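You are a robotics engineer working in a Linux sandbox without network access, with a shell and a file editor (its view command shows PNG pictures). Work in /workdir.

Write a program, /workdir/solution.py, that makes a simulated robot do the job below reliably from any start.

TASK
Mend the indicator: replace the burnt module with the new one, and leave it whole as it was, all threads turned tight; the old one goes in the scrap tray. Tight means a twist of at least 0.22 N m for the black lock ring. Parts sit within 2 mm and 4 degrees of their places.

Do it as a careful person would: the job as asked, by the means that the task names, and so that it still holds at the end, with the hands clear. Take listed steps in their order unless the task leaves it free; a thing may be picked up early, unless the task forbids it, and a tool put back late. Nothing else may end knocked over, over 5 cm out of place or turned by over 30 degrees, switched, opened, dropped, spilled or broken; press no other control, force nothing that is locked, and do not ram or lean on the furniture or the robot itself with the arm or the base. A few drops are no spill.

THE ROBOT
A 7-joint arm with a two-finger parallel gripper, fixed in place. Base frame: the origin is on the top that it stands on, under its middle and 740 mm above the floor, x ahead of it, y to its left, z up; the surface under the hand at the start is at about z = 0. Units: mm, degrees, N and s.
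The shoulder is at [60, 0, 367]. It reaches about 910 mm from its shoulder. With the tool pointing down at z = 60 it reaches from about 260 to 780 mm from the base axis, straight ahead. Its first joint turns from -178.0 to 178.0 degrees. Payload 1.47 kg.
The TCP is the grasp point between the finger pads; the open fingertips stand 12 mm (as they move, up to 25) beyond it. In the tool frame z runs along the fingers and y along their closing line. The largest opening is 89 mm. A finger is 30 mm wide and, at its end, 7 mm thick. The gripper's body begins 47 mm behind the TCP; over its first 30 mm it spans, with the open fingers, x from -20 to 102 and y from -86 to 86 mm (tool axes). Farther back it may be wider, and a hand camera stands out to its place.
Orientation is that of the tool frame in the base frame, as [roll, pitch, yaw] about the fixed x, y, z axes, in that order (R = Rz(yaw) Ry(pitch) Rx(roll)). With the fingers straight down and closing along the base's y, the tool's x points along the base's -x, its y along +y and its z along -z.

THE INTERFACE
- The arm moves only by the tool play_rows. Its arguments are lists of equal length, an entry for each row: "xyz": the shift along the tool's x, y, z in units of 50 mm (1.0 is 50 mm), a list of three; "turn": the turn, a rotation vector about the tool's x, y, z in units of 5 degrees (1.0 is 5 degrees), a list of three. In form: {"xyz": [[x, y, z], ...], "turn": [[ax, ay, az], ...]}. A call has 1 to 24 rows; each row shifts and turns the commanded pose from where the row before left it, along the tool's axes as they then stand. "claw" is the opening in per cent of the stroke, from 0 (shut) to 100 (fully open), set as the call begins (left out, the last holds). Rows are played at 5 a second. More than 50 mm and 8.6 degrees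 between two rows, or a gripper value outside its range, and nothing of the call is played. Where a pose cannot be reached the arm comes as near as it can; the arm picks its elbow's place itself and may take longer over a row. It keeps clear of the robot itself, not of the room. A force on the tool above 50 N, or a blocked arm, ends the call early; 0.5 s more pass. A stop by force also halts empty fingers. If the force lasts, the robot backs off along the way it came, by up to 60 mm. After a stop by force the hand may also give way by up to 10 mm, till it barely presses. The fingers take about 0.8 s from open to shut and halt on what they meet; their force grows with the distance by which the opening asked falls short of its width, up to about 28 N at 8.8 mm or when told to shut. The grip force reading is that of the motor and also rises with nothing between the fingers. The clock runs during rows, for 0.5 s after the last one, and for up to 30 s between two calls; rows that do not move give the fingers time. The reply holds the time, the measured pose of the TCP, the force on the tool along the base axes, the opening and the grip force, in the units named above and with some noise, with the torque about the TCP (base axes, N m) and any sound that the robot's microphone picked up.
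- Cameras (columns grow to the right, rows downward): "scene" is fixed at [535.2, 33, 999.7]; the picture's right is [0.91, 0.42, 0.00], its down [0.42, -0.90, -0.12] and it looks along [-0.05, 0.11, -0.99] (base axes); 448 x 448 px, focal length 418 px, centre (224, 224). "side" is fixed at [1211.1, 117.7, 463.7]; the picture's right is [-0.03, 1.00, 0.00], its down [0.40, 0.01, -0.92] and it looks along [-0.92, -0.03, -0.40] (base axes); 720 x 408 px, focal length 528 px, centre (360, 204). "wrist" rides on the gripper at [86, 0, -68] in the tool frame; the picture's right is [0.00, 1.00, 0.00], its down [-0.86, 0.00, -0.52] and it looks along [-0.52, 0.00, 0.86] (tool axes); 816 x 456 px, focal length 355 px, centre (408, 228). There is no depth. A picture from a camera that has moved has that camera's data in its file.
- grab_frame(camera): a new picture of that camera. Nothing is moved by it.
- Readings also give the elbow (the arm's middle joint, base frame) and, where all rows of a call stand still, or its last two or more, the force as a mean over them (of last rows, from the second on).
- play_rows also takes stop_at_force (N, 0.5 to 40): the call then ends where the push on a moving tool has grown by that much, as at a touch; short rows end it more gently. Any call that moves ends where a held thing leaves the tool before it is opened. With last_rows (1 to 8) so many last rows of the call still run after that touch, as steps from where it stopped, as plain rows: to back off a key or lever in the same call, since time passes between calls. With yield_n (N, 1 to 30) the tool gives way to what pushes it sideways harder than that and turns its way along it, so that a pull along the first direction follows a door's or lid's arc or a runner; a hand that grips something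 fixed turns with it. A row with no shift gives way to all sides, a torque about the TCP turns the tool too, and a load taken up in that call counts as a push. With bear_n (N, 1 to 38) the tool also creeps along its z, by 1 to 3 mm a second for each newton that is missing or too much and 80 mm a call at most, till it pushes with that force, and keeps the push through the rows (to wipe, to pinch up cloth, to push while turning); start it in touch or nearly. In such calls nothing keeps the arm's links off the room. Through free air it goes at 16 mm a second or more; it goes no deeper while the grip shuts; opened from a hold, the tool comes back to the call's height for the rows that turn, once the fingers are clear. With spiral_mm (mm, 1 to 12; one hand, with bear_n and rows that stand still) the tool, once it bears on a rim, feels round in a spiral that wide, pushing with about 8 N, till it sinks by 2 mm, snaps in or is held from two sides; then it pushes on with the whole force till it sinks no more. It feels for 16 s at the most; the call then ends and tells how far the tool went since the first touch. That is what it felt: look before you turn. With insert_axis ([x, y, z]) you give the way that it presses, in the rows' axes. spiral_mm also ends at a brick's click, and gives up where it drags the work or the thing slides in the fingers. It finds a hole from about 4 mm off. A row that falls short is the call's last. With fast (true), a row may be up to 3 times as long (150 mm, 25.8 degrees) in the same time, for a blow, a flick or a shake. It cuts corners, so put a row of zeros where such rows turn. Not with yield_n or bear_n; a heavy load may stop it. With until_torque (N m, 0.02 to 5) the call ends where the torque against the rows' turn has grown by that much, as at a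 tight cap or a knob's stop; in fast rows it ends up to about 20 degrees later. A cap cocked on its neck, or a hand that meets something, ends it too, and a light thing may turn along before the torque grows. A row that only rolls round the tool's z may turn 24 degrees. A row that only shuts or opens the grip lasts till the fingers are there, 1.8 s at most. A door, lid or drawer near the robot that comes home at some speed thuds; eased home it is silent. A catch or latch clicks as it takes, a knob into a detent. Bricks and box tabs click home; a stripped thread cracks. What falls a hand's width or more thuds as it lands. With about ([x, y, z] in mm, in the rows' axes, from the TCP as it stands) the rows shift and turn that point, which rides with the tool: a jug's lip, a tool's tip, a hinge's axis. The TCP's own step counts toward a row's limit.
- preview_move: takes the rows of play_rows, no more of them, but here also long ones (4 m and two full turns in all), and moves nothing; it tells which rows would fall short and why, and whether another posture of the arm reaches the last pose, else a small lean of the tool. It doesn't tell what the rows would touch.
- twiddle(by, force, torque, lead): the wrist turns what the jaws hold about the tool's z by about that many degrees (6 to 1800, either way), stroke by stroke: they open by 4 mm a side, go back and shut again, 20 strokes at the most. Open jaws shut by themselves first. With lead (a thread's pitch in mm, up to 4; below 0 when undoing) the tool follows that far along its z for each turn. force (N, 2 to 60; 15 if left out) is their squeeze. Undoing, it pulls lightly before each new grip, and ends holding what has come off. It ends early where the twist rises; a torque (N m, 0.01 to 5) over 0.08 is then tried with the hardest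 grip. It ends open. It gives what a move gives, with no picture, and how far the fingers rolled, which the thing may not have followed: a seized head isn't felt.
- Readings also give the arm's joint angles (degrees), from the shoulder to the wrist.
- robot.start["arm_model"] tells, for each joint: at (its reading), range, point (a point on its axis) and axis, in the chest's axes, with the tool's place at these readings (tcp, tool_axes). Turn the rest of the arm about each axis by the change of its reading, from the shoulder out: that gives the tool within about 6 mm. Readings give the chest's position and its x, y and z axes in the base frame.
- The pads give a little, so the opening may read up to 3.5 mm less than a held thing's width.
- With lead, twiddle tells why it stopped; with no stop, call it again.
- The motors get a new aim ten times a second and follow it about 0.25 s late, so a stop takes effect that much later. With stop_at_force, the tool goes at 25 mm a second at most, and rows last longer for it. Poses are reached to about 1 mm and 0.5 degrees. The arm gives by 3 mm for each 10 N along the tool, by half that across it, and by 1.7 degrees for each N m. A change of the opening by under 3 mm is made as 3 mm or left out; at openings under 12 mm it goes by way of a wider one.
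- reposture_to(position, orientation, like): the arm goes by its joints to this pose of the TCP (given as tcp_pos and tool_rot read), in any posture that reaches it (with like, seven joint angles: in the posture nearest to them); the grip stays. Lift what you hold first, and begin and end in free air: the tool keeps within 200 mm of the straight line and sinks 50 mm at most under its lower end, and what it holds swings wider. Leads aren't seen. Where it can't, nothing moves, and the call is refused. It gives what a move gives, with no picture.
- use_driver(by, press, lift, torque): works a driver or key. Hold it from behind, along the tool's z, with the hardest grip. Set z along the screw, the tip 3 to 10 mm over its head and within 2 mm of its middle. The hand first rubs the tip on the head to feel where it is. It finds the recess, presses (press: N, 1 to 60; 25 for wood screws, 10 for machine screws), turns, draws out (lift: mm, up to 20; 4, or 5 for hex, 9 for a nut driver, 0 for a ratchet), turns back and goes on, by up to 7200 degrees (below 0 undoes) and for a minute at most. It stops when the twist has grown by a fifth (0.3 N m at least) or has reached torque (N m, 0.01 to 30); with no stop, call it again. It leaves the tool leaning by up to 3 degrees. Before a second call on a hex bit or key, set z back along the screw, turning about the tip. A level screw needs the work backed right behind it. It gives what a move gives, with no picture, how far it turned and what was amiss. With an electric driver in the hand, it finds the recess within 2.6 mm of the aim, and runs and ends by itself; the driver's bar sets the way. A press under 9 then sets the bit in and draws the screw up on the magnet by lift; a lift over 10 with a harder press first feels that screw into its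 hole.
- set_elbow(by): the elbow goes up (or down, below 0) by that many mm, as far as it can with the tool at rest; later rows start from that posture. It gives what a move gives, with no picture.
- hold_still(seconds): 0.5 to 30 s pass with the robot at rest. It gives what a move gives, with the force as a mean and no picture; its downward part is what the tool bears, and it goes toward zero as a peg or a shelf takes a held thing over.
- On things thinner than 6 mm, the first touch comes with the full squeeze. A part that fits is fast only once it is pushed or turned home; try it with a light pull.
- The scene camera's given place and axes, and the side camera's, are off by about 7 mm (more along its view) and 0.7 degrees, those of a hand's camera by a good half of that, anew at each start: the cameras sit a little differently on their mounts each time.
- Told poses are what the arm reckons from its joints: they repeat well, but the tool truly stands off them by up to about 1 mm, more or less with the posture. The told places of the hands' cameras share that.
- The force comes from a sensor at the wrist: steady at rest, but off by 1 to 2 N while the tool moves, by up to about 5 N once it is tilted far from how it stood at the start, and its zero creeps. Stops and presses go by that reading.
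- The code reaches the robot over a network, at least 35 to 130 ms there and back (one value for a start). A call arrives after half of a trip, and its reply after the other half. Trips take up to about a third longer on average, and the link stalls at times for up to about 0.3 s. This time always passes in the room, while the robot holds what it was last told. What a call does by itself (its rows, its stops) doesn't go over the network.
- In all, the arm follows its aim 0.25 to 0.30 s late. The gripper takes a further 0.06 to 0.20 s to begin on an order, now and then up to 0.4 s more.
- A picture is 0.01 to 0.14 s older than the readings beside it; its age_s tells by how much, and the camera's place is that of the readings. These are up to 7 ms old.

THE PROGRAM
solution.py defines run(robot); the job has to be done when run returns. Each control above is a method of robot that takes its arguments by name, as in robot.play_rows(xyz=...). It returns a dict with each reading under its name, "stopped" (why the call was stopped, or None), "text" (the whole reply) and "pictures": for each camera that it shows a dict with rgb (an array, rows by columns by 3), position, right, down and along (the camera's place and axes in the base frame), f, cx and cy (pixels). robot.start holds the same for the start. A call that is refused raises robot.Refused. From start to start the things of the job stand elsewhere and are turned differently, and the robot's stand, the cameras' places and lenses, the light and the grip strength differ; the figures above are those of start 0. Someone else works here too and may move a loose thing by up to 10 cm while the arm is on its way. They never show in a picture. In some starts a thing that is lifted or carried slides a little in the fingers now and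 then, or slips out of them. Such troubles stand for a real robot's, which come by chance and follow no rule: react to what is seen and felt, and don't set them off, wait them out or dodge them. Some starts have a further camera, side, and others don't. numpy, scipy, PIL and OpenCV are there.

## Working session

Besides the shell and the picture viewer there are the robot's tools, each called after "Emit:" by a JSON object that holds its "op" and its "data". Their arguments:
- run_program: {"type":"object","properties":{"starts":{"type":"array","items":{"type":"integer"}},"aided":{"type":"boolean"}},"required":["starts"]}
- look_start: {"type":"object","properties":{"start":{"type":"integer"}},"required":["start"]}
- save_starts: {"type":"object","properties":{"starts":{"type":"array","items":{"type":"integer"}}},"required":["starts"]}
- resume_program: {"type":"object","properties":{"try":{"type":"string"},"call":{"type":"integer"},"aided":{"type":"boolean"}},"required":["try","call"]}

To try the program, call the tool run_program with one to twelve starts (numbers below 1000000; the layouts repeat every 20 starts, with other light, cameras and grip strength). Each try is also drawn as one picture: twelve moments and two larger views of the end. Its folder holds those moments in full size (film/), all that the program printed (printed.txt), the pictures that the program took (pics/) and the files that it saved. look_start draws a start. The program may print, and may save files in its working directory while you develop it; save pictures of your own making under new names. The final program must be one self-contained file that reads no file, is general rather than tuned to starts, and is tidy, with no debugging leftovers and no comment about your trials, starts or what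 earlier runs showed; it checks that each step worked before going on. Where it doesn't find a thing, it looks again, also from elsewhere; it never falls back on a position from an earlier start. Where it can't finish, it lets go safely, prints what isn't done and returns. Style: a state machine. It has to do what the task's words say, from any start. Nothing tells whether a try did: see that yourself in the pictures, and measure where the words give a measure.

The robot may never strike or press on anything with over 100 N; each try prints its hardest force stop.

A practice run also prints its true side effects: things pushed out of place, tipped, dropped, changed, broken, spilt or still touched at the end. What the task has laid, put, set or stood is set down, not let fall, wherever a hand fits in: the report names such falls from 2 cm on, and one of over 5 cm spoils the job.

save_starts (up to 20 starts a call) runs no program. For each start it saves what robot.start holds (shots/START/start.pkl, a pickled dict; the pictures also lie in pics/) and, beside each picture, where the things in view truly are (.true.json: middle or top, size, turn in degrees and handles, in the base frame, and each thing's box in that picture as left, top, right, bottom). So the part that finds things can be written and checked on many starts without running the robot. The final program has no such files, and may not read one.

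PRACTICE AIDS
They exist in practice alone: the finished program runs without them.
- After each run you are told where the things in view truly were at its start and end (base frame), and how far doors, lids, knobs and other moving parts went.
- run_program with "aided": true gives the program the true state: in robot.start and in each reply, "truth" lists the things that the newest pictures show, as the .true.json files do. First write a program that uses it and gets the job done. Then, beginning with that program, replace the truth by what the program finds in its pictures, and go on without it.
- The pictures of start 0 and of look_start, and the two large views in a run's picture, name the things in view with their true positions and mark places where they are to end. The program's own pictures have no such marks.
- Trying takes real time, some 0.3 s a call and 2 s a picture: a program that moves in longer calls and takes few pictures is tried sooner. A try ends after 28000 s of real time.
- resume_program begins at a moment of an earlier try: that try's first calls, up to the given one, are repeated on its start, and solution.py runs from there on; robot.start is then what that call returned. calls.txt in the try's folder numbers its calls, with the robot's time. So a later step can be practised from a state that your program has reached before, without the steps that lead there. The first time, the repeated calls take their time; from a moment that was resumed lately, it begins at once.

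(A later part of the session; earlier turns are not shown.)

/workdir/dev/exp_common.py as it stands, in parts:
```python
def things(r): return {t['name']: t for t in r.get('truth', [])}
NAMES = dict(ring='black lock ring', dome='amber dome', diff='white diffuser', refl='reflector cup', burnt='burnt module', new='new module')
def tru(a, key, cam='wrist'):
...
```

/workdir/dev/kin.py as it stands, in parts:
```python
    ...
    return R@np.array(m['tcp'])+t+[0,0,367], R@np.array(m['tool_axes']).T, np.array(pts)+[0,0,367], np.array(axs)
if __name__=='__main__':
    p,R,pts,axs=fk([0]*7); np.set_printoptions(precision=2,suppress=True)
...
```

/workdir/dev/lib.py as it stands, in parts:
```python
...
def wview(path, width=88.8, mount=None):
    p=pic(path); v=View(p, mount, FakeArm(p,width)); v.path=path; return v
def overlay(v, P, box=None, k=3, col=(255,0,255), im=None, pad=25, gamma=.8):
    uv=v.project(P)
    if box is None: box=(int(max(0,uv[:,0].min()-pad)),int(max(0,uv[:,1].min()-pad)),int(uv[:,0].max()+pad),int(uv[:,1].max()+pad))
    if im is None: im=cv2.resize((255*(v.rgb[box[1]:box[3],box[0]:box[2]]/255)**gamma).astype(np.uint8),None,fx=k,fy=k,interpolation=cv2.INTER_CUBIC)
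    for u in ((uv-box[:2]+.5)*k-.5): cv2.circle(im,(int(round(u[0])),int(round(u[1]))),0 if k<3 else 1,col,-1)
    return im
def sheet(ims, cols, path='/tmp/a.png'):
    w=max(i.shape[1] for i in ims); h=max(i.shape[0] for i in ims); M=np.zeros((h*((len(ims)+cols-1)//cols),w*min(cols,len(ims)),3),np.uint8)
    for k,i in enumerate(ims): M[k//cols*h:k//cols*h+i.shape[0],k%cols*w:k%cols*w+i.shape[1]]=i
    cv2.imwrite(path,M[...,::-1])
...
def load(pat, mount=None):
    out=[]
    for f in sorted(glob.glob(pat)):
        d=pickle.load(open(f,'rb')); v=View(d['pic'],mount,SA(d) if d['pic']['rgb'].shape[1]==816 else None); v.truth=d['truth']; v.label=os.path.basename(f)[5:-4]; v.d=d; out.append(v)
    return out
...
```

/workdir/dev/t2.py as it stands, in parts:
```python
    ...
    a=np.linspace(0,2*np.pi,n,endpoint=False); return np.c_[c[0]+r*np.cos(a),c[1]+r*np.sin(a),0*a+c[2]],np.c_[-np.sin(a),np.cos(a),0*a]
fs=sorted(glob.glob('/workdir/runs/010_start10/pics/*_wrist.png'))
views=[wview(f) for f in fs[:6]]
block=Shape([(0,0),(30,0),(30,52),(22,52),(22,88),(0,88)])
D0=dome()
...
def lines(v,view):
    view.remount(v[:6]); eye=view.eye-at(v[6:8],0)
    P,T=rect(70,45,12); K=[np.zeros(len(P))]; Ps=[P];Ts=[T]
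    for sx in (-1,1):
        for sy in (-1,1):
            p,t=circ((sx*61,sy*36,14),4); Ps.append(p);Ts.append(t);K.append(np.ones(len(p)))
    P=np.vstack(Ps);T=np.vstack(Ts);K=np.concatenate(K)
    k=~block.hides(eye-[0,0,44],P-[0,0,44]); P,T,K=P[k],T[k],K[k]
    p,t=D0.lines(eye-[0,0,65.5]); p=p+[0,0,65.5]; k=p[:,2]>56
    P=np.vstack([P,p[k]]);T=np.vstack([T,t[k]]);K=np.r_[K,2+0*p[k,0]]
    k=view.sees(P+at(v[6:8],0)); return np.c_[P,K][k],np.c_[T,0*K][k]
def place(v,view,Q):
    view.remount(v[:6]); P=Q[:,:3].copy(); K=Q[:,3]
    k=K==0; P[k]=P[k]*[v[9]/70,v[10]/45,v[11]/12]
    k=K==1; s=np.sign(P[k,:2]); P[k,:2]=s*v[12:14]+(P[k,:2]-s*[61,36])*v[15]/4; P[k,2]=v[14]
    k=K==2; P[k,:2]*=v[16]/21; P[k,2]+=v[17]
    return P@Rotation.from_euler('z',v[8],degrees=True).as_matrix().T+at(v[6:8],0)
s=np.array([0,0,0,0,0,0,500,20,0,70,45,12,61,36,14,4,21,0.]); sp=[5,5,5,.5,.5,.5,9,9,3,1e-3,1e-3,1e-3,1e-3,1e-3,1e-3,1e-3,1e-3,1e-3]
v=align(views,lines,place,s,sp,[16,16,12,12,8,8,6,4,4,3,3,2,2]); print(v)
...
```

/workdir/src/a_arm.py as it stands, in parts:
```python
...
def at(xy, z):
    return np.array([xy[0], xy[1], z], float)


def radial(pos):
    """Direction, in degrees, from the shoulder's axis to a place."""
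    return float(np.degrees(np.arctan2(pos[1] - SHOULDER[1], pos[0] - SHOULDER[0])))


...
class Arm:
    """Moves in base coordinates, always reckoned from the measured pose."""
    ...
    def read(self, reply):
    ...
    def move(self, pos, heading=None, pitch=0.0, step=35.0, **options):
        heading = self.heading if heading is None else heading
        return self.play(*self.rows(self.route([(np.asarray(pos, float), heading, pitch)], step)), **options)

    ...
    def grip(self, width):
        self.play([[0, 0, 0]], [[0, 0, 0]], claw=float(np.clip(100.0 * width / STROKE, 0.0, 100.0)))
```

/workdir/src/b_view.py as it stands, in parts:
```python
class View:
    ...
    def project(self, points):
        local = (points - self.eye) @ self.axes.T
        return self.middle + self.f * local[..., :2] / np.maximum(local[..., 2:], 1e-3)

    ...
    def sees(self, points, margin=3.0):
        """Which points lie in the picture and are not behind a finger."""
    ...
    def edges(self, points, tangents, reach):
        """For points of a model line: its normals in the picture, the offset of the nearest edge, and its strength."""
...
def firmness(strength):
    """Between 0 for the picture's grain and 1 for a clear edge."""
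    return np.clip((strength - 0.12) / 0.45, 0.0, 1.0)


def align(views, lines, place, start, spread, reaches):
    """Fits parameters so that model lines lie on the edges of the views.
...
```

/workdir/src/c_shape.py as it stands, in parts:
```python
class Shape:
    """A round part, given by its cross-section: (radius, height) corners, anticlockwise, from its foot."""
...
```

View /tmp/a.png

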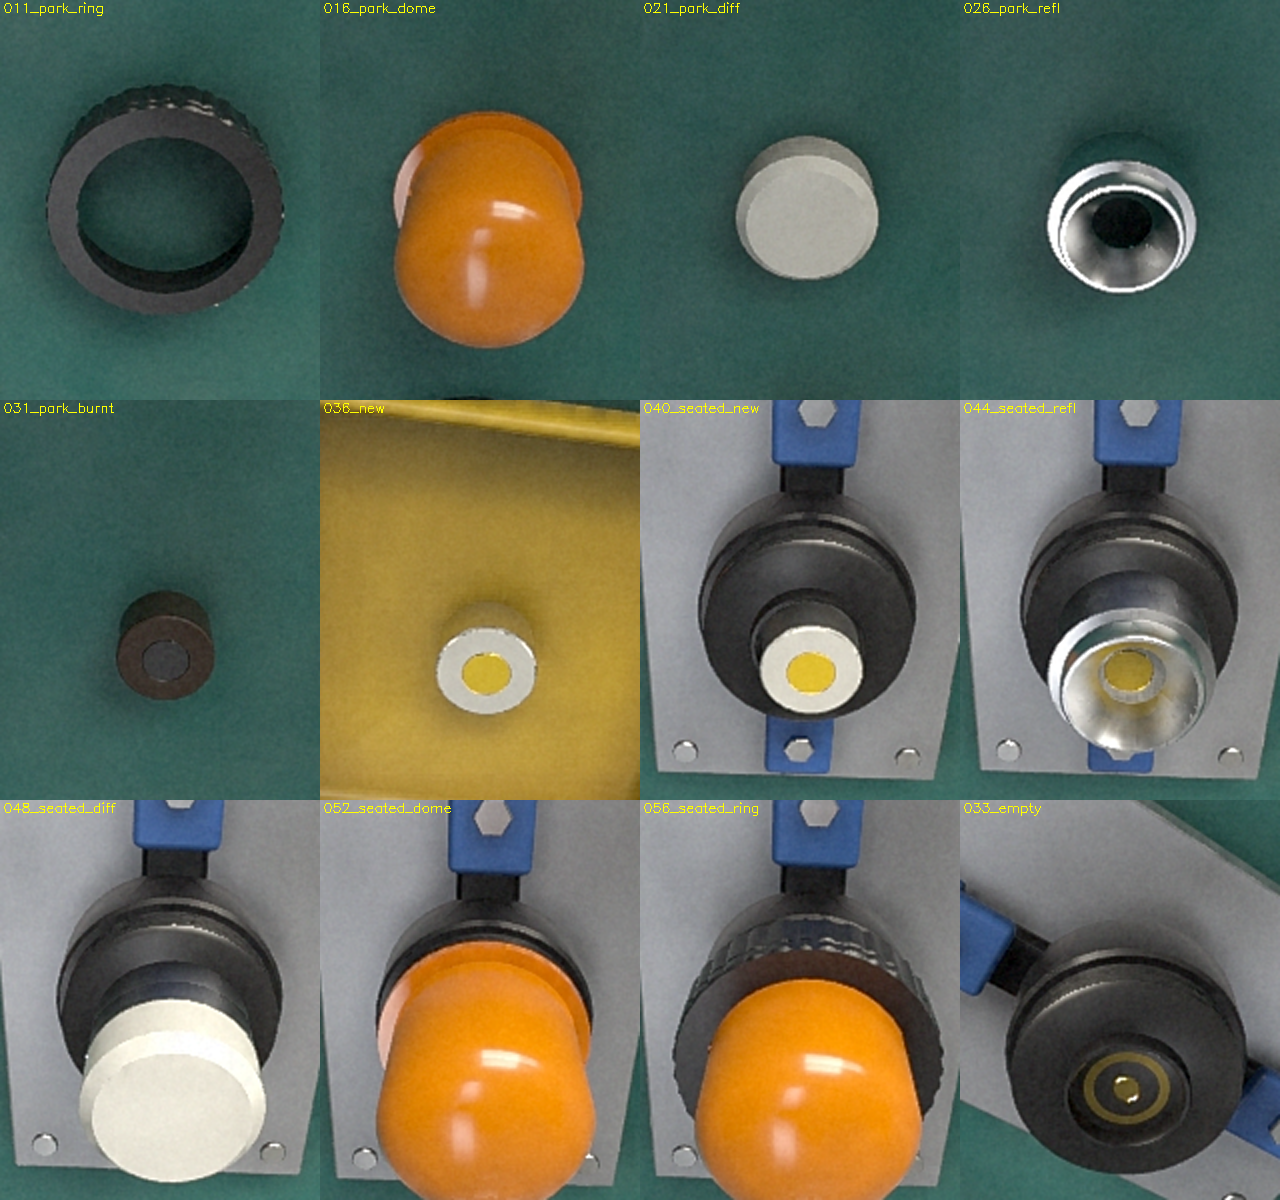

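View /tmp/b.png

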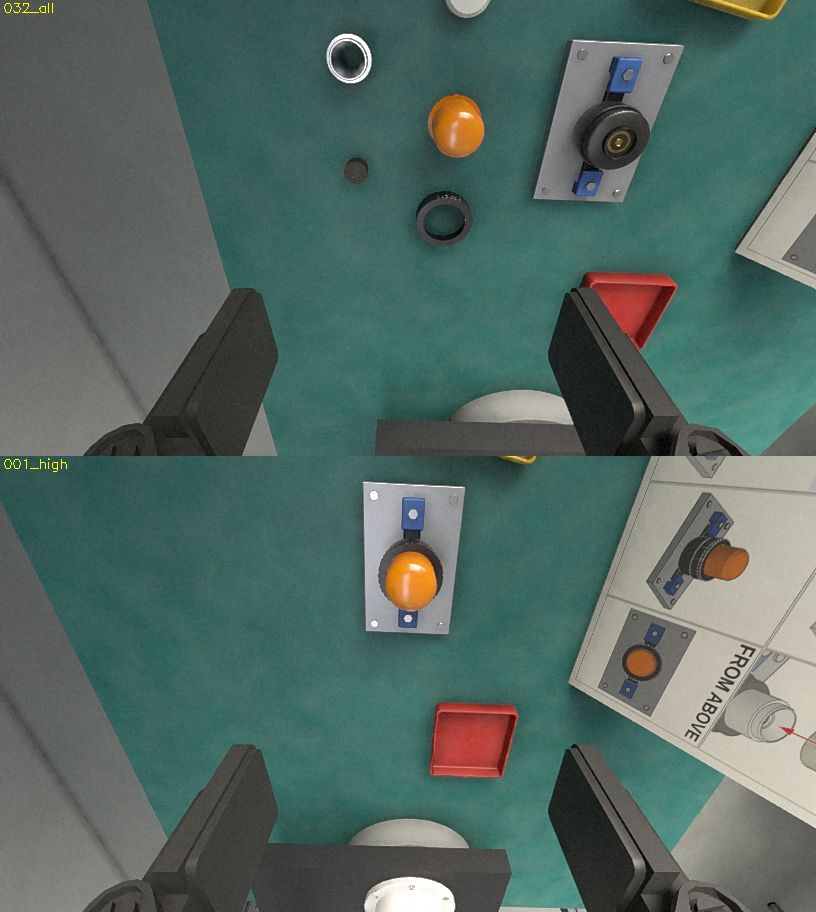

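```bash
cd /workdir && cat > /tmp/t.py <<'EOF'
exec(open('/workdir/dev/lib.py').read())
V=load('/workdir/runs/015_start30/shot_*.pkl')
for v in V:
    if v.hand is None: continue
    pos,rot,w=v.hand
    print(v.label, (v.told[0]-pos)@rot, Rotation.from_matrix((v.told[1]@rot).T).as_euler('ZYX',degrees=True)[:], v.d['pic']['age_s'], (v.told[1]@rot)[2].round(4))
EOF
python3 /tmp/t.py | head -40
```

```text
001_high [ 86.79  -0.31 -67.9 ] [ 90.     0.01 -31.2 ] 0.027 [-0.52  0.    0.86]
003_cal [ 86.23  -0.35 -67.6 ] [ 89.97   0.06 -31.1 ] 0.048 [-0.52  0.    0.86]
004_cal [ 85.97   0.05 -67.4 ] [ 89.96   0.09 -31.01] 0.019 [-0.52  0.    0.86]
005_cal [ 86.74  -0.48 -67.65] [ 90.1    0.14 -31.15] 0.042 [-0.52  0.    0.86]
006_cal [ 87.17  -0.2  -67.86] [ 90.07  -0.02 -31.25] 0.04 [-0.52 -0.    0.85]
007_cal [ 87.07   0.55 -67.5 ] [ 90.01  -0.06 -31.16] 0.049 [-0.52 -0.    0.86]
008_cal [ 86.93   0.65 -68.05] [ 90.01  -0.06 -31.26] 0.03 [-0.52 -0.    0.85]
009_hand_ring [ 87.24  -0.29 -67.95] [ 90.     0.04 -31.24] 0.033 [-0.52  0.    0.85]
010_park_ring [ 87.01  -0.24 -67.7 ] [ 89.96   0.08 -31.19] 0.041 [-0.52  0.    0.86]
011_park_ring [ 86.76  -0.41 -67.4 ] [ 90.01   0.04 -31.27] 0.047 [-0.52  0.    0.85]
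012_stack_after_ring [ 86.79  -0.75 -68.  ] [ 90.04   0.14 -31.14] 0.026 [-0.52  0.    0.86]
013_grip_dome [ 87.    -0.53 -67.35] [ 90.04   0.08 -31.18] 0.028 [-0.52  0.    0.86]
014_hand_dome [ 87.01  -0.63 -67.75] [ 90.03   0.11 -31.18] 0.04 [-0.52  0.    0.86]
015_park_dome [ 86.9   -0.55 -67.55] [ 90.02   0.05 -31.21] 0.019 [-0.52  0.    0.86]
016_park_dome [ 86.9   -0.65 -67.25] [ 90.04   0.07 -31.25] 0.035 [-0.52  0.    0.85]
017_stack_after_dome [ 86.85   0.57 -67.3 ] [ 90.11   0.09 -31.22] 0.038 [-0.52  0.    0.86]
018_grip_diff [ 86.82  -0.57 -67.85] [ 90.     0.05 -31.2 ] 0.038 [-0.52  0.    0.86]
019_hand_diff [ 87.15  -0.37 -67.76] [ 90.05   0.08 -31.24] 0.03 [-0.52  0.    0.85]
020_park_diff [ 87.04  -0.35 -67.65] [ 90.04   0.03 -31.22] 0.044 [-0.52 -0.    0.86]
021_park_diff [ 86.66  -0.48 -67.5 ] [ 90.03   0.04 -31.29] 0.026 [-0.52  0.    0.85]
022_stack_after_diff [ 86.95  -0.59 -67.65] [ 90.05   0.1  -31.27] 0.021 [-0.52  0.    0.85]
023_grip_refl [ 86.83  -0.5  -67.65] [ 89.96   0.11 -31.22] 0.038 [-0.52  0.    0.86]
024_hand_refl [ 87.07  -0.4  -67.76] [ 90.03   0.04 -31.25] 0.029 [-0.52  0.    0.85]
025_park_refl [ 87.2   -0.54 -67.85] [ 90.     0.02 -31.2 ] 0.044 [-0.52  0.    0.86]
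026_park_refl [ 86.9   -0.55 -67.65] [ 90.01   0.03 -31.24] 0.049 [-0.52  0.    0.85]
027_stack_after_refl [ 86.98  -0.09 -67.6 ] [ 90.01   0.15 -31.26] 0.027 [-0.52  0.    0.85]
028_grip_burnt [ 87.03  -0.48 -68.  ] [ 90.03   0.06 -31.17] 0.026 [-0.52  0.    0.86]
029_hand_burnt [ 86.88  -0.27 -67.95] [ 90.03   0.05 -31.19] 0.027 [-0.52  0.    0.86]
030_park_burnt [ 87.13  -0.67 -67.65] [ 90.02   0.09 -31.22] 0.039 [-0.52  0.    0.86]
031_park_burnt [ 86.85  -0.43 -67.65] [ 89.96   0.03 -31.28] 0.021 [-0.52  0.    0.85]
032_all [ 87.11  -0.17 -67.35] [ 90.03   0.08 -31.25] 0.043 [-0.52  0.    0.85]
033_empty [ 86.51  -0.72 -67.76] [ 89.96   0.09 -31.07] 0.041 [-0.52  0.    0.86]
034_empty [ 86.98   0.24 -67.45] [ 90.09  -0.08 -31.26] 0.043 [-0.52 -0.    0.85]
035_new [ 86.73  -0.18 -67.85] [ 90.02   0.04 -31.24] 0.019 [-0.52  0.    0.85]
036_new [ 87.16  -0.4  -67.55] [ 90.07   0.04 -31.17] 0.03 [-0.52 -0.    0.86]
037_grip_new [ 86.93  -0.61 -67.65] [ 90.01   0.07 -31.22] 0.047 [-0.52  0.    0.86]
038_hand_new [ 87.17  -0.71 -67.95] [ 90.03   0.12 -31.2 ] 0.038 [-0.52  0.    0.86]
039_seated_held_new [ 86.81  -0.32 -67.8 ] [ 90.03   0.09 -31.26] 0.04 [-0.52  0.    0.85]
040_seated_new [ 87.01  -0.49 -67.86] [ 89.97   0.02 -31.27] 0.041 [-0.52  0.    0.85]
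041_grip_refl [ 87.13  -0.34 -67.61] [ 90.04   0.05 -31.25] 0.035 [-0.52  0.    0.85]
```

```bash
cd /workdir && cat > /tmp/t.py <<'EOF'
exec(open('/workdir/dev/lib.py').read())
for s in range(20):
    d=pickle.load(open(f'/workdir/shots/{s}/start.pkl','rb')); p=d['pictures']['wrist']
    R=Rotation.from_euler('xyz',d['tool_rot'],degrees=True).as_matrix()
    print(s,(p['position']-d['tcp_pos'])@R, Rotation.from_matrix((np.array([p['right'],p['down'],p['along']])@R).T).as_euler('ZYX',degrees=True), p['f'])
EOF
python3 /tmp/t.py
cat src/a_arm.py dev/exp_common.py > solution.py && cat >> solution.py <<'EOF'
def run(robot):
    a = Arm(robot); C = np.array(things(robot.start)['amber dome']['centre'][:2]); az = radial(C)
    a.read(robot.reposture_to(position=[C[0], C[1], 300], orientation=[180,0,az], like=[az,0,0,120,0,60,0]))
    def rep(tag, T):
        p = robot.grab_frame(camera='wrist')['pictures']['wrist']
        print(tag, a.reply['clock'], (a.pos-T).round(2), a.reply['tool_rot'], ((p['position']-a.pos)@a.rot).round(2))
    for T, h in ((at(C,140),az), (at(C+[0,100],140),az), (at(C,140),az), (at(C,140),az+90), (at(C,120),az+90), (at(C+[1,0],120),az+90)):
        a.move(T, h); rep('move', T)
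        for k in range(3): a.read(robot.hold_still(seconds=0.5)); rep('  hold', T)
        a.grip(70+10*(T[2]>130)); rep('  grip', T)
        a.read(robot.hold_still(seconds=0.5)); rep('  hold', T)
        a.move(T, h); rep('  again', T)
        a.read(robot.hold_still(seconds=0.5)); rep('  hold', T)
EOF
```

```text
0 [ 86.58  -0.57 -67.85] [ 89.99   0.09 -31.15] 354.7
1 [ 86.2    0.12 -67.9 ] [ 90.08  -0.08 -31.12] 354.7
2 [ 87.02  -0.2  -67.55] [ 90.06   0.07 -31.18] 354.7
3 [ 86.2  -0.4 -67.4] [ 89.97   0.03 -31.21] 354.7
4 [ 85.9   0.4 -67.5] [ 90.06   0.07 -31.1 ] 354.7
5 [ 86.1    0.55 -67.6 ] [ 89.94   0.02 -31.03] 354.7
6 [ 86.78  -0.65 -67.95] [ 90.    -0.12 -31.12] 354.7
7 [ 87.    0.  -67.9] [ 89.95   0.07 -31.14] 354.7
8 [ 86.    0.1 -67.7] [ 90.08   0.02 -31.23] 354.7
9 [ 86.02   0.35 -67.45] [ 90.13   0.1  -31.2 ] 354.7
10 [ 86.3   -0.45 -67.6 ] [ 89.98  -0.08 -31.16] 354.7
11 [ 85.78   0.2  -67.55] [ 90.04  -0.01 -31.04] 354.7
12 [ 86.58   0.2  -67.85] [ 90.     0.05 -31.16] 354.7
13 [ 86.28   0.32 -67.75] [ 90.07  -0.08 -31.14] 354.7
14 [ 86.4  -0.6 -67.7] [ 90.04   0.04 -31.19] 354.7
15 [ 86.9    0.33 -67.9 ] [ 90.03   0.01 -31.09] 354.7
16 [ 86.7  -0.5 -67.9] [ 90.02  -0.   -31.17] 354.7
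17 [ 86.62   1.02 -67.75] [ 89.98   0.09 -31.1 ] 354.7
18 [ 86.6   0.4 -67.7] [ 89.98   0.08 -31.15] 354.7
19 [ 86.3  -0.1 -67.5] [ 90.04  -0.01 -31.11] 354.7
```

Emit:
{"op": "run_program", "data": {"starts": [30], "aided": true}}

```text
start 30: the program ran to its end; ended at 60 s after 97 calls; force stops 0; side effects: none; picture: runs/016_start30/film.png
truly, at the start (base frame, mm): new module middle [652.0, -40.0, 11.0], turned 169.0 degrees; amber dome middle [500.0, 20.0, 65.0], turned 180.0 degrees; black lock ring middle [500.0, 20.0, 43.0], turned 180.0 degrees; scrap top [280.0, -70.0, 4.0], turned 180.0 degrees; leaflet middle [579.0, -278.0, 133.0], turned 178.0 degrees; scrap tray middle [280.0, -70.0, 10.0], turned 180.0 degrees
truly, at the end (base frame, mm): new module middle [652.0, -40.0, 11.0], turned 169.0 degrees; amber dome middle [500.0, 20.0, 65.0], turned 180.0 degrees; black lock ring middle [500.0, 20.0, 43.0], turned 180.0 degrees; scrap top [280.0, -70.0, 4.0], turned 180.0 degrees; spares tray middle [652.0, -40.0, 10.0], turned 169.0 degrees; scrap tray middle [280.0, -70.0, 10.0], turned 180.0 degrees; leaflet middle [579.0, -278.0, 133.0], turned 178.0 degrees
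86.96  -0.47 -67.61]
  again 21.0 [-0.1  0.3  0.3] [179.8, 0.2, 2.8] [ 86.91  -0.61 -67.51]
  hold 22.2 [-0.1  0.3  0.3] [179.8, 0.2, 2.8] [ 86.91  -0.61 -67.51]
move 23.5 [-0.2 -0.6 -1.3] [-179.6, -0.2, 2.5] [ 86.7  -0.1 -67.8]
  hold 24.6 [-0.2 -0.2 -1.4] [-179.7, -0.2, 2.5] [ 8.68e+01  2.00e-02 -6.79e+01]
  hold 25.9 [-0.2 -0.2 -1.4] [-179.7, -0.2, 2.5] [ 8.68e+01  2.00e-02 -6.79e+01]
  hold 27.1 [-0.2 -0.2 -1.4] [-179.7, -0.2, 2.5] [ 8.68e+01  2.00e-02 -6.79e+01]
  grip 28.0 [-0.2 -0.2 -1.4] [-179.7, -0.2, 2.5] [ 8.68e+01  2.00e-02 -6.79e+01]
  hold 29.1 [-0.2 -0.2 -1.4] [-179.7, -0.2, 2.5] [ 8.68e+01  2.00e-02 -6.79e+01]
  again 30.0 [-0.2  0.   0.9] [179.7, 0.2, 2.5] [ 86.78  -0.45 -67.71]
  hold 31.2 [-0.2  0.1  0.8] [179.7, 0.2, 2.5] [ 86.78  -0.35 -67.71]
move 34.5 [-0.1  0.4 -0.3] [179.8, -0.2, 93.0] [ 87.14   0.58 -67.39]
  hold 35.6 [-0.3  0.3 -0.3] [179.8, -0.2, 92.8] [ 87.12   0.58 -67.39]
  hold 36.8 [-0.3  0.3 -0.3] [179.8, -0.2, 92.8] [ 87.12   0.58 -67.39]
  hold 37.9 [-0.3  0.3 -0.3] [179.8, -0.2, 92.8] [ 87.12   0.58 -67.39]
  grip 38.8 [-0.3  0.3 -0.3] [179.8, -0.2, 92.8] [ 87.12   0.58 -67.39]
  hold 40.0 [-0.3  0.3 -0.3] [179.8, -0.2, 92.8] [ 87.12   0.58 -67.39]
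  again 40.9 [ 0.2 -0.7 -0.7] [179.8, -0.2, 92.8] [ 87.24   0.29 -67.7 ]
  hold 42.0 [ 0.2 -0.6 -0.7] [179.8, -0.2, 92.8] [ 87.24   0.29 -67.7 ]
move 43.0 [-0.4  0.5  0.2] [-179.6, -0.1, 92.3] [ 87.05   0.42 -67.75]
  hold 44.2 [-0.4  0.3  0.6] [-179.7, -0.1, 92.3] [ 87.16   0.44 -67.55]
  hold 45.3 [-0.4  0.3  0.5] [-179.7, -0.1, 92.3] [ 87.16   0.44 -67.65]
  hold 46.5 [-0.4  0.3  0.5] [-179.7, -0.1, 92.3] [ 87.16   0.44 -67.65]
  grip 47.8 [-0.4  0.4  0.5] [-179.8, 0.4, 92.3] [ 86.88   0.17 -67.71]
  hold 48.9 [-0.4  0.4  0.5] [-179.8, 0.4, 92.3] [ 86.88   0.27 -67.71]
  again 49.9 [ 1.1  0.  -0.6] [-179.7, -0.3, 92.8] [ 87.02   0.38 -67.65]
  hold 51.0 [ 1.  -0.1 -0.6] [-179.7, -0.3, 92.8] [ 87.12   0.39 -67.55]
move 51.9 [-0.1 -0.1  0.5] [179.7, 0.1, 92.3] [ 86.86   0.24 -67.55]
  hold 53.0 [-0.3  0.   0.4] [179.7, 0.1, 92.3] [ 86.85   0.34 -67.55]
  hold 54.2 [-0.3  0.   0.4] [179.7, 0.1, 92.3] [ 86.85   0.34 -67.55]
  hold 55.4 [-0.3 -0.1  0.4] [179.7, 0.1, 92.3] [ 86.95   0.35 -67.55]
  grip 56.3 [-0.3  0.   0.4] [179.7, 0.1, 92.3] [ 86.85   0.34 -67.55]
  hold 57.4 [-0.3  0.   0.4] [179.7, 0.1, 92.3] [ 86.85   0.34 -67.55]
  again 58.3 [-0.5  0.1  0.3] [-179.7, 0.2, 92.8] [ 86.93   0.41 -67.61]
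  hold 59.5 [-0.2  0.   0.4] [-179.8, 0.2, 92.8] [ 86.94   0.42 -67.61]
```

```bash
cd /workdir && head -28 runs/016_start30/printed.txt
```

```text
move 5.2 [0.5 0.1 0.9] [-179.6, -0.1, 2.3] [ 86.78  -0.29 -67.35]
  hold 6.4 [0.2 0.  0.6] [-179.6, -0.2, 2.3] [ 87.1   -0.39 -67.5 ]
  hold 7.5 [0.2 0.  0.7] [-179.6, -0.2, 2.3] [ 87.1   -0.39 -67.5 ]
  hold 8.7 [0.2 0.  0.7] [-179.6, -0.2, 2.3] [ 87.1   -0.39 -67.5 ]
  grip 10.0 [0.2 0.1 0.7] [-179.6, -0.2, 2.3] [ 87.1   -0.29 -67.5 ]
  hold 11.2 [0.2 0.1 0.7] [-179.6, -0.2, 2.3] [ 87.1   -0.29 -67.5 ]
  again 12.1 [ 0.7 -1.1 -0.7] [180.0, -0.3, 2.8] [ 86.8   -0.78 -67.95]
  hold 13.3 [ 0.7 -1.  -0.5] [180.0, -0.3, 2.8] [ 86.9   -0.77 -67.85]
move 14.6 [-0.2  0.5  0.3] [179.7, 0.3, 2.3] [ 86.95  -0.44 -67.76]
  hold 15.7 [-0.1  0.3  0.3] [179.8, 0.2, 2.3] [ 86.96  -0.47 -67.61]
  hold 16.9 [-0.1  0.3  0.3] [179.8, 0.2, 2.3] [ 86.96  -0.47 -67.61]
  hold 18.0 [-0.1  0.3  0.3] [179.8, 0.2, 2.3] [ 86.96  -0.47 -67.61]
  grip 18.9 [-0.1  0.3  0.3] [179.8, 0.2, 2.3] [ 86.96  -0.47 -67.61]
  hold 20.1 [-0.1  0.3  0.3] [179.8, 0.2, 2.3] [ 86.96  -0.47 -67.61]
  again 21.0 [-0.1  0.3  0.3] [179.8, 0.2, 2.8] [ 86.91  -0.61 -67.51]
  hold 22.2 [-0.1  0.3  0.3] [179.8, 0.2, 2.8] [ 86.91  -0.61 -67.51]
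move 23.5 [-0.2 -0.6 -1.3] [-179.6, -0.2, 2.5] [ 86.7  -0.1 -67.8]
  hold 24.6 [-0.2 -0.2 -1.4] [-179.7, -0.2, 2.5] [ 8.68e+01  2.00e-02 -6.79e+01]
  hold 25.9 [-0.2 -0.2 -1.4] [-179.7, -0.2, 2.5] [ 8.68e+01  2.00e-02 -6.79e+01]
  hold 27.1 [-0.2 -0.2 -1.4] [-179.7, -0.2, 2.5] [ 8.68e+01  2.00e-02 -6.79e+01]
  grip 28.0 [-0.2 -0.2 -1.4] [-179.7, -0.2, 2.5] [ 8.68e+01  2.00e-02 -6.79e+01]
  hold 29.1 [-0.2 -0.2 -1.4] [-179.7, -0.2, 2.5] [ 8.68e+01  2.00e-02 -6.79e+01]
  again 30.0 [-0.2  0.   0.9] [179.7, 0.2, 2.5] [ 86.78  -0.45 -67.71]
  hold 31.2 [-0.2  0.1  0.8] [179.7, 0.2, 2.5] [ 86.78  -0.35 -67.71]
move 34.5 [-0.1  0.4 -0.3] [179.8, -0.2, 93.0] [ 87.14   0.58 -67.39]
  hold 35.6 [-0.3  0.3 -0.3] [179.8, -0.2, 92.8] [ 87.12   0.58 -67.39]
  hold 36.8 [-0.3  0.3 -0.3] [179.8, -0.2, 92.8] [ 87.12   0.58 -67.39]
  hold 37.9 [-0.3  0.3 -0.3] [179.8, -0.2, 92.8] [ 87.12   0.58 -67.39]
```

```bash
cd /workdir && cat > dev/t3.py <<'EOF'
exec(open('/workdir/dev/lib.py').read())
src=open('/workdir/dev/t2.py').read().split("fs=sorted")[0].split('\n',1)[1]; exec(src)
exec(open('/workdir/dev/t2.py').read().split("views=[wview(f) for f in fs[:6]]\n")[1].split("s=np.array([0")[0].replace('sx*61,sy*36,14),4','sx*60,sy*35,14.5),3.5').replace('[61,36])*v[15]/4','[60,35])*v[15]/3.5'))
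V=load('/workdir/runs/015_start30/shot_00[1345678]*.pkl')
for views in (V, V[2:6], [V[1],V[6]]):
    s=np.array([0,0,0,0,0,0,500,20,0,70,45,12,60,35,14.5,3.5,21,0.]); sp=[5,5,5,.5,.5,.5,9,9,3]+[1e-3]*9
    v=align(views,lines,place,s,sp,[16,16,12,12,8,8,6,4,4,3,3,2,2]); print(v)
    sp=[5,5,5,.5,.5,.5,9,9,3,1,1,2,2,2,2,1,1,1]
    v=align(views,lines,place,v,sp,[4,3,3,2,2,2,1.5,1.5,1.5]); print(v)
    if views is V: sheet([overlay(w,place(v,w,lines(v,w)[0]),k=2,pad=8) for w in views[1:]],3)
EOF
time python3 dev/t3.py
```

```text
[ -1.2    3.47   1.08   0.13   0.18   0.08 500.17  20.01   0.13  70.    45.    12.    60.    35.    14.5    3.5   21.     0.  ]
[ -1.04   3.54   1.08   0.12   0.23  -0.04 500.17  19.99  -0.02  70.05  44.85  11.86  60.    35.18  14.58   3.42  21.18   0.11]
[ -1.04   3.03   1.06   0.28   0.23  -0.04 500.16  20.04  -0.01  70.    45.    12.    60.    35.    14.5    3.5   21.     0.  ]
[ -0.79   3.59   0.98   0.15   0.32  -0.17 500.15  20.06  -0.16  69.99  44.83  12.19  59.98  35.1   14.65   3.46  21.13   0.3 ]
[ -1.62   2.79   0.68   0.28   0.12   0.03 500.16  19.81   0.13  70.    45.    12.    60.    35.    14.5    3.5   21.     0.  ]
[ -1.37   3.32   0.78   0.19   0.16   0.06 500.15  19.82   0.15  70.04  44.82  11.92  60.17  35.15  14.81   3.41  21.24  -0.07]
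real	0m2.430s
user	0m2.344s
sys	0m0.135s
```

```bash
cd /workdir && cat > /tmp/t.py <<'EOF'
exec(open('/workdir/dev/t3.py').read().split("V=load")[0])
for run in ('010_start10','009_start10','009_start4'):
  fs=sorted(glob.glob('/workdir/runs/%s/pics/*_wrist.png'%run))
  V=[wview(f) for f in fs[:6]]
  for w in V: print(w.path[-14:], w.hand[0], np.degrees(np.arctan2(w.hand[1][1,0],w.hand[1][0,0])).round(), json.load(open(w.path.replace('.png','.json'))).get('age_s'))
  for views in (V, V[1:5], V[1:6]):
    s=np.array([0,0,0,0,0,0,500,20,0,70,45,12,60,35,14.5,3.5,21.15,0.]); sp=[5,5,5,.5,.5,.5,9,9,3]+[1e-3]*9
    v=align(views,lines,place,s,sp,[16,16,12,12,8,8,6,4,4,3,3,2,2,1.5,1.5]); print(v[:9])
EOF
python3 /tmp/t.py; head -30 runs/010_start10/printed.txt | cut -c1-250
```

```text
/000_wrist.png [ 382.91 -165.53  364.94] 180.0 0.126
/004_wrist.png [499.32  19.93 149.83] 107.0 0.134
/006_wrist.png [500.34  19.18 149.39] 38.0 0.112
/009_wrist.png [500.59  18.95 148.97] -33.0 0.124
/011_wrist.png [500.22  18.84 149.59] -103.0 0.116
/013_wrist.png [499.86  18.77  99.86] -73.0 0.136
[ -1.03   3.76   5.76   0.22   0.13  -0.09 500.37  18.55  -0.01]
[ -1.12   4.07   5.69   0.15   0.08   0.04 500.42  18.51   0.2 ]
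[ -1.24   3.6    5.71   0.26   0.06  -0.02 500.38  18.54   0.09]
/000_wrist.png [ 382.91 -165.53  364.94] 180.0 0.126
/004_wrist.png [499.85  19.16 148.89] -118.0 0.118
/006_wrist.png [499.88  19.2  148.57] -38.0 0.133
/009_wrist.png [500.33  20.39 149.03] 43.0 0.119
/011_wrist.png [499.91  19.44 149.04] 123.0 0.111
/014_wrist.png [500.25  19.65  99.11] 2.0 0.139
[ -0.86   4.05   5.95   0.15   0.17  -0.04 500.33  18.44   0.06]
[ -1.36   5.01   6.13  -0.06   0.03   0.07 500.29  19.07   0.17]
[ -0.54   4.21   5.98   0.1    0.25  -0.01 500.33  18.38   0.05]
/000_wrist.png [478.64 237.28 304.65] 180.0 0.021
/004_wrist.png [500.3   20.48 149.31] -117.0 0.029
/006_wrist.png [500.68  20.69 149.16] -37.0 0.019
/009_wrist.png [500.59  21.38 149.74] 43.0 0.042
/011_wrist.png [500.04  20.43 149.44] 123.0 0.022
/014_wrist.png [500.83  20.41  99.94] 3.0 0.044
[  3.95  -1.65   1.63  -0.51  -0.49   0.26 500.3   20.5    0.07]
[  4.76  -1.54   1.57  -0.53  -0.25  -0.05 500.29  20.53  -0.35]
[  4.39  -1.66   1.59  -0.5   -0.33  -0.09 500.3   20.5   -0.32]
[-2.7, -3.8, 5.3, 125.7, 0.4, 58.0, -0.4]
105 [-0.3, 12.2, 2.9, 135.0, -1.2, 32.7, -103.8]
35 [7.9, 12.4, -5.3, 134.8, 2.2, 33.0, -36.6]
-35 [16.4, 12.6, -13.6, 134.9, 5.8, 32.9, 30.8]
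-105 [25.5, 13.2, -22.6, 134.9, 9.5, 33.1, 98.3]
clock: 30.7 | tcp_pos: [500.1, 19.5, 59.5] | tool_rot: [-179.9, 0.1, 77.7] | ft_force: [-0.2, 0.1, 0.0] | mean force: [-0.15, 0.06, 0.03] | wrist_torque: [-0.02, -0.04, 0.0] | grip_width: 72.0 | gripper_force: 0.2 | joint angles: [-17.3, 28.5, 17.1, 
clock: 51.9 | tcp_pos: [500.1, 19.5, 60.6] | tool_rot: [-179.9, 0.2, 107.8] | ft_force: [-0.1, -0.1, 0.0] | mean force: [-0.14, 0.02, -0.07] | wrist_torque: [0.0, -0.03, 0.0] | grip_width: 72.3 | gripper_force: 0.0 | joint angles: [-23.6, 29.5, 22.7,
clock: 70.9 | tcp_pos: [499.9, 19.7, 61.4] | tool_rot: [-179.9, 0.3, 138.2] | ft_force: [-0.2, 0.2, 0.0] | mean force: [-0.23, 0.16, 0.02] | wrist_torque: [-0.02, -0.04, 0.0] | grip_width: 71.1 | gripper_force: 0.0 | joint angles: [-29.7, 31.0, 28.4,
clock: 89.1 | tcp_pos: [500.3, 19.5, 62.6] | tool_rot: [179.7, 0.2, 168.1] | ft_force: [-0.1, 0.1, 0.2] | mean force: [-0.19, 0.07, 0.19] | wrist_torque: [-0.02, -0.03, 0.0] | grip_width: 72.0 | gripper_force: 0.1 | joint angles: [-36.1, 32.9, 34.2, 
clock: 106.7 | tcp_pos: [499.4, 19.5, 63.7] | tool_rot: [179.7, 0.0, -162.0] | ft_force: [0.0, 0.1, 0.1] | mean force: [0.02, 0.05, 0.09] | wrist_torque: [-0.02, -0.01, 0.01] | grip_width: 72.3 | gripper_force: 0.0 | joint angles: [-41.8, 35.3, 39.9,
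clock: 132.4 | tcp_pos: [500.0, 19.5, 69.9] | tool_rot: [-179.8, -0.2, 168.2] | ft_force: [0.0, 0.0, -0.2] | wrist_torque: [0.0, 0.0, -0.01] | grip_width: 56.7 | gripper_force: 27.1 | joint angles: [-36.9, 32.0, 35.7, 131.6, -41.5, 28.0, -135.7] | fi
ring off (0, 0) real [-0.1  0.2 -3.4] F [-0.1  0.1 -0.2] ([500.0, 20.0, 102.0], 0) -> ([500.0, 20.0, 48.0], 0)
ring off (0, 1) real [-0.   0.4 -3.2] F [-0.2 -0.  -0.6] ([500.0, 19.0, 102.0], 0) -> ([500.0, 20.0, 48.0], 0)
ring off (0, 2) real [  0.5   2.1 -31.5] F [-0.3 -0.2 -0.3] ([500.0, 18.0, 103.0], 1) -> ([501.0, 18.0, 76.0], 0)
ring off (1, 0) real [-0.1  0.5 -3.6] F [-0.4 -0.2 -0.1] ([501.0, 20.0, 102.0], 0) -> ([500.0, 20.0, 48.0], 0)
ring off (-1, 0) real [ -0.2   0.5 -31.4] F [ 0.  -0.1  0.2] ([499.0, 21.0, 102.0], 0) -> ([500.0, 20.0, 76.0], 0)
grasp dome [500.0, 18.9, 81.8] 41.7 [-0.1, 0.0, 0.0]
dome off (0, 0) real [0.7 0.7 0.6] F [-0.4 -0.1 -0.1] ([501.0, 19.0, 106.0], 0) -> ([502.0, 19.0, 65.0], 0)
dome off (0, 1.5) real [-0.4  1.7  0.8] F [-0.   0.  -0.2] ([500.0, 18.0, 106.0], 0) -> ([500.0, 19.0, 65.0], 0)
dome off (0, 3) real [  0.4   2.6 -28.9] F [-0.2 -0.1  0.3] ([501.0, 18.0, 106.0], 0) -> ([501.0, 18.0, 95.0], 0)
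dome off (1.5, 0) real [  1.4   0.3 -25.8] F [-0.1 -0.1  0.1] ([502.0, 20.0, 107.0], 0) -> ([502.0, 20.0, 92.0], 0)
dome off (-1.5, 0) real [-1.   0.3  0.4] F [-0.1 -0.  -0.5] ([499.0, 20.0, 106.0], 1) -> ([499.0, 20.0, 66.0], 1)
dome off (3, 0) real [  2.2   0.  -28.4] F [-0.1  0.1  0.3] ([502.0, 20.0, 106.0], 1) -> ([503.0, 20.0, 95.0], 1)
grasp diff [500.2, 19.6, 89.8] 35.7 [-0.3, 0.0, -0.3]
diff off (0, 0) real [0.3 0.1 0. ] F [-0.4  0.1 -0.2] ([501.0, 20.0, 81.0], 0) -> ([501.0, 20.0, 70.0], 0)
diff off (0, 1) real [0.3 0.7 0.1] F [-0.2 -0.2 -0.4] ([501.0, 19.0, 82.0], 0) -> ([501.0, 20.0, 70.0], 0)
diff off (0, 2) real [-0.4  1.6 -0.1] F [-0.4 -0.7 -0.5] ([501.0, 18.0, 82.0], 1) -> ([501.0, 18.0, 70.0], 1)
diff off (0, 3) real [ 0.5  3.6 -5.8] F [ 0.1 -0.1 -0.4] ([502.0, 17.0, 82.0], 0) -> ([502.0, 17.0, 76.0], 0)
diff off (1, 0) real [ 0.7 -0.1  0.2] F [-0.6 -0.1 -0.3] ([502.0, 20.0, 82.0], 1) -> ([501.0, 20.0, 70.0], 1)
diff off (-1, 0) real [-0.2 -0.   0.5] F [ 0.  -0.1 -0.2] ([500.0, 20.0, 82.0], 0) -> ([501.0, 20.0, 70.0], 0)
```

```bash
cd /workdir && cat > dev/t4.py <<'EOF'
exec(open('/workdir/dev/lib.py').read())
M=np.array([-1.04,3.54,1.08,0.12,0.23,-0.04])
arc=[(11.15+10*np.cos(t),33+10*np.sin(t)) for t in np.radians(np.linspace(0,90,8))]
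SEC=dict(
 ring=([(25,0),(28.8,0),(28.8,16),(21.7,16),(21.7,12),(25,12)],()),
 dome=([(19,0),(24.5,0),(24.5,3),(21.15,3)]+arc+[(0,43),(0,41),(12,41),(19,33)],()),
 diff=([(15.6,0),(17.8,0),(17.8,14),(15.8,16),(0,16),(0,7),(15.6,7)],()),
 refl=([(14.2,0),(17.6,0),(17.6,17),(16.6,18),(15,18),(15,24),(14,24),(7,15),(14.2,15)],()),
 burnt=([(0,0),(11,0),(11,14),(0,14)],[(5.5,14)]),
 new=([(0,0),(11,0),(11,14),(0,14)],[(5.5,14)]))
NAMES = dict(ring='black lock ring', dome='amber dome', diff='white diffuser', refl='reflector cup', burnt='burnt module', new='new module')
def fit(shape, views, c, spread, reaches=(10,8,6,4,3,2,2,1.5)):
    def R(v): return Rotation.from_rotvec([v[3],v[4],0],degrees=True).as_matrix()
    def lines(v,view):
        p,t=shape.lines((view.eye-v[:3])@R(v)); k=view.sees(p@R(v).T+v[:3]); return p[k],t[k]
    def place(v,view,P): return P@R(v).T+v[:3]
    v=align(views,lines,place,np.r_[c,0,0],spread,reaches)
    return v,[(lines(v,w),place(v,w,lines(v,w)[0])) for w in views],R(v)
if __name__=='__main__':
  ims=[]
  for key in sys.argv[1:]:
    shape=Shape(*SEC[key])
    groups=[load(f'/workdir/runs/015_start30/shot_*_park_{key}.pkl',M) or load('/workdir/runs/015_start30/shot_03[56]*.pkl',M)]+[[v] for v in load(f'/workdir/runs/015_start30/shot_*_hand_{key}.pkl',M)][:1]
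    for views in groups:
        c=np.array(views[0].truth[NAMES[key]]['centre'])
        v,L,R=fit(shape,views,c,[5,5,5,3,3]); print(key,[w.label for w in views],'truth',c,'fit',v)
        w=views[-1]; (p,t),P=L[-1]
        found,n,off,st=w.edges(P,t@R.T,2.5)
        rz=np.c_[np.hypot(p[:,0],p[:,1]),p[:,2]+shape.height/2].round(1)
        out=w.project(P+0.1*(np.c_[p[:,:2]/rz[:,:1],0*p[:,0]]@R.T))-w.project(P); sgn=np.sign((out*n).sum(1)); mm=np.linalg.norm(P-w.eye,axis=1)/w.f
        for u in np.unique(rz,axis=0):
            k=(rz==u).all(1)
            if k.sum()>6: print('    ',u,k.sum(),'outward %.2f sd %.2f firm %.2f'%(np.median((off*sgn*mm)[k]),(off*sgn*mm)[k].std(),firmness(st[k]).mean()))
        kk=4 if key not in('ring','dome') else 3
        ims.append(overlay(w,P,k=kk,pad=10,col=(255,0,255)))
  sheet(ims,2)
EOF
python3 dev/t4.py ring dome
```

```text
ring ['010_park_ring', '011_park_ring'] truth [401. 151.   8.] fit [400.78 151.08   7.59   0.84   0.23]
     [21.7 12. ] 61 outward 0.16 sd 0.50 firm 0.81
     [21.7 16. ] 104 outward -0.01 sd 0.22 firm 1.00
     [25.  0.] 47 outward 0.24 sd 0.23 firm 0.98
     [28.8  0. ] 54 outward -0.01 sd 0.25 firm 1.00
     [28.8 16. ] 139 outward -0.03 sd 0.23 firm 0.96
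ring ['009_hand_ring'] truth [501.  20. 123.] fit [500.04  20.37 123.08  -0.64  -0.22]
     [21.7 12. ] 59 outward 0.01 sd 0.20 firm 0.57
     [21.7 16. ] 104 outward 0.07 sd 0.15 firm 0.95
     [25.  0.] 49 outward 0.06 sd 0.11 firm 1.00
     [28.8  0. ] 54 outward 0.06 sd 0.20 firm 1.00
     [28.8 16. ] 132 outward -0.16 sd 0.19 firm 0.91
dome ['015_park_dome', '016_park_dome'] truth [499. 149.  21.] fit [498.99 149.85  21.52  -0.05   1.07]
     [19.  39.2] 21 outward -0.17 sd 0.05 firm 1.00
     [20.2 37.3] 18 outward 0.04 sd 0.16 firm 1.00
     [20.9 35.2] 12 outward 0.22 sd 0.09 firm 1.00
     [24.5  0. ] 47 outward -0.08 sd 0.14 firm 1.00
     [24.5  3. ] 69 outward 0.17 sd 0.38 firm 1.00
dome ['014_hand_dome'] truth [500.  20. 122.] fit [498.9   20.01 121.93   0.04  -0.41]
     [17.4 40.8] 25 outward -0.00 sd 0.09 firm 1.00
     [19.  39.2] 10 outward 0.14 sd 0.19 firm 1.00
     [20.2 37.3] 8 outward -0.19 sd 0.13 firm 1.00
     [24.5  0. ] 47 outward -0.08 sd 0.21 firm 1.00
     [24.5  3. ] 46 outward 0.19 sd 0.39 firm 0.80
```

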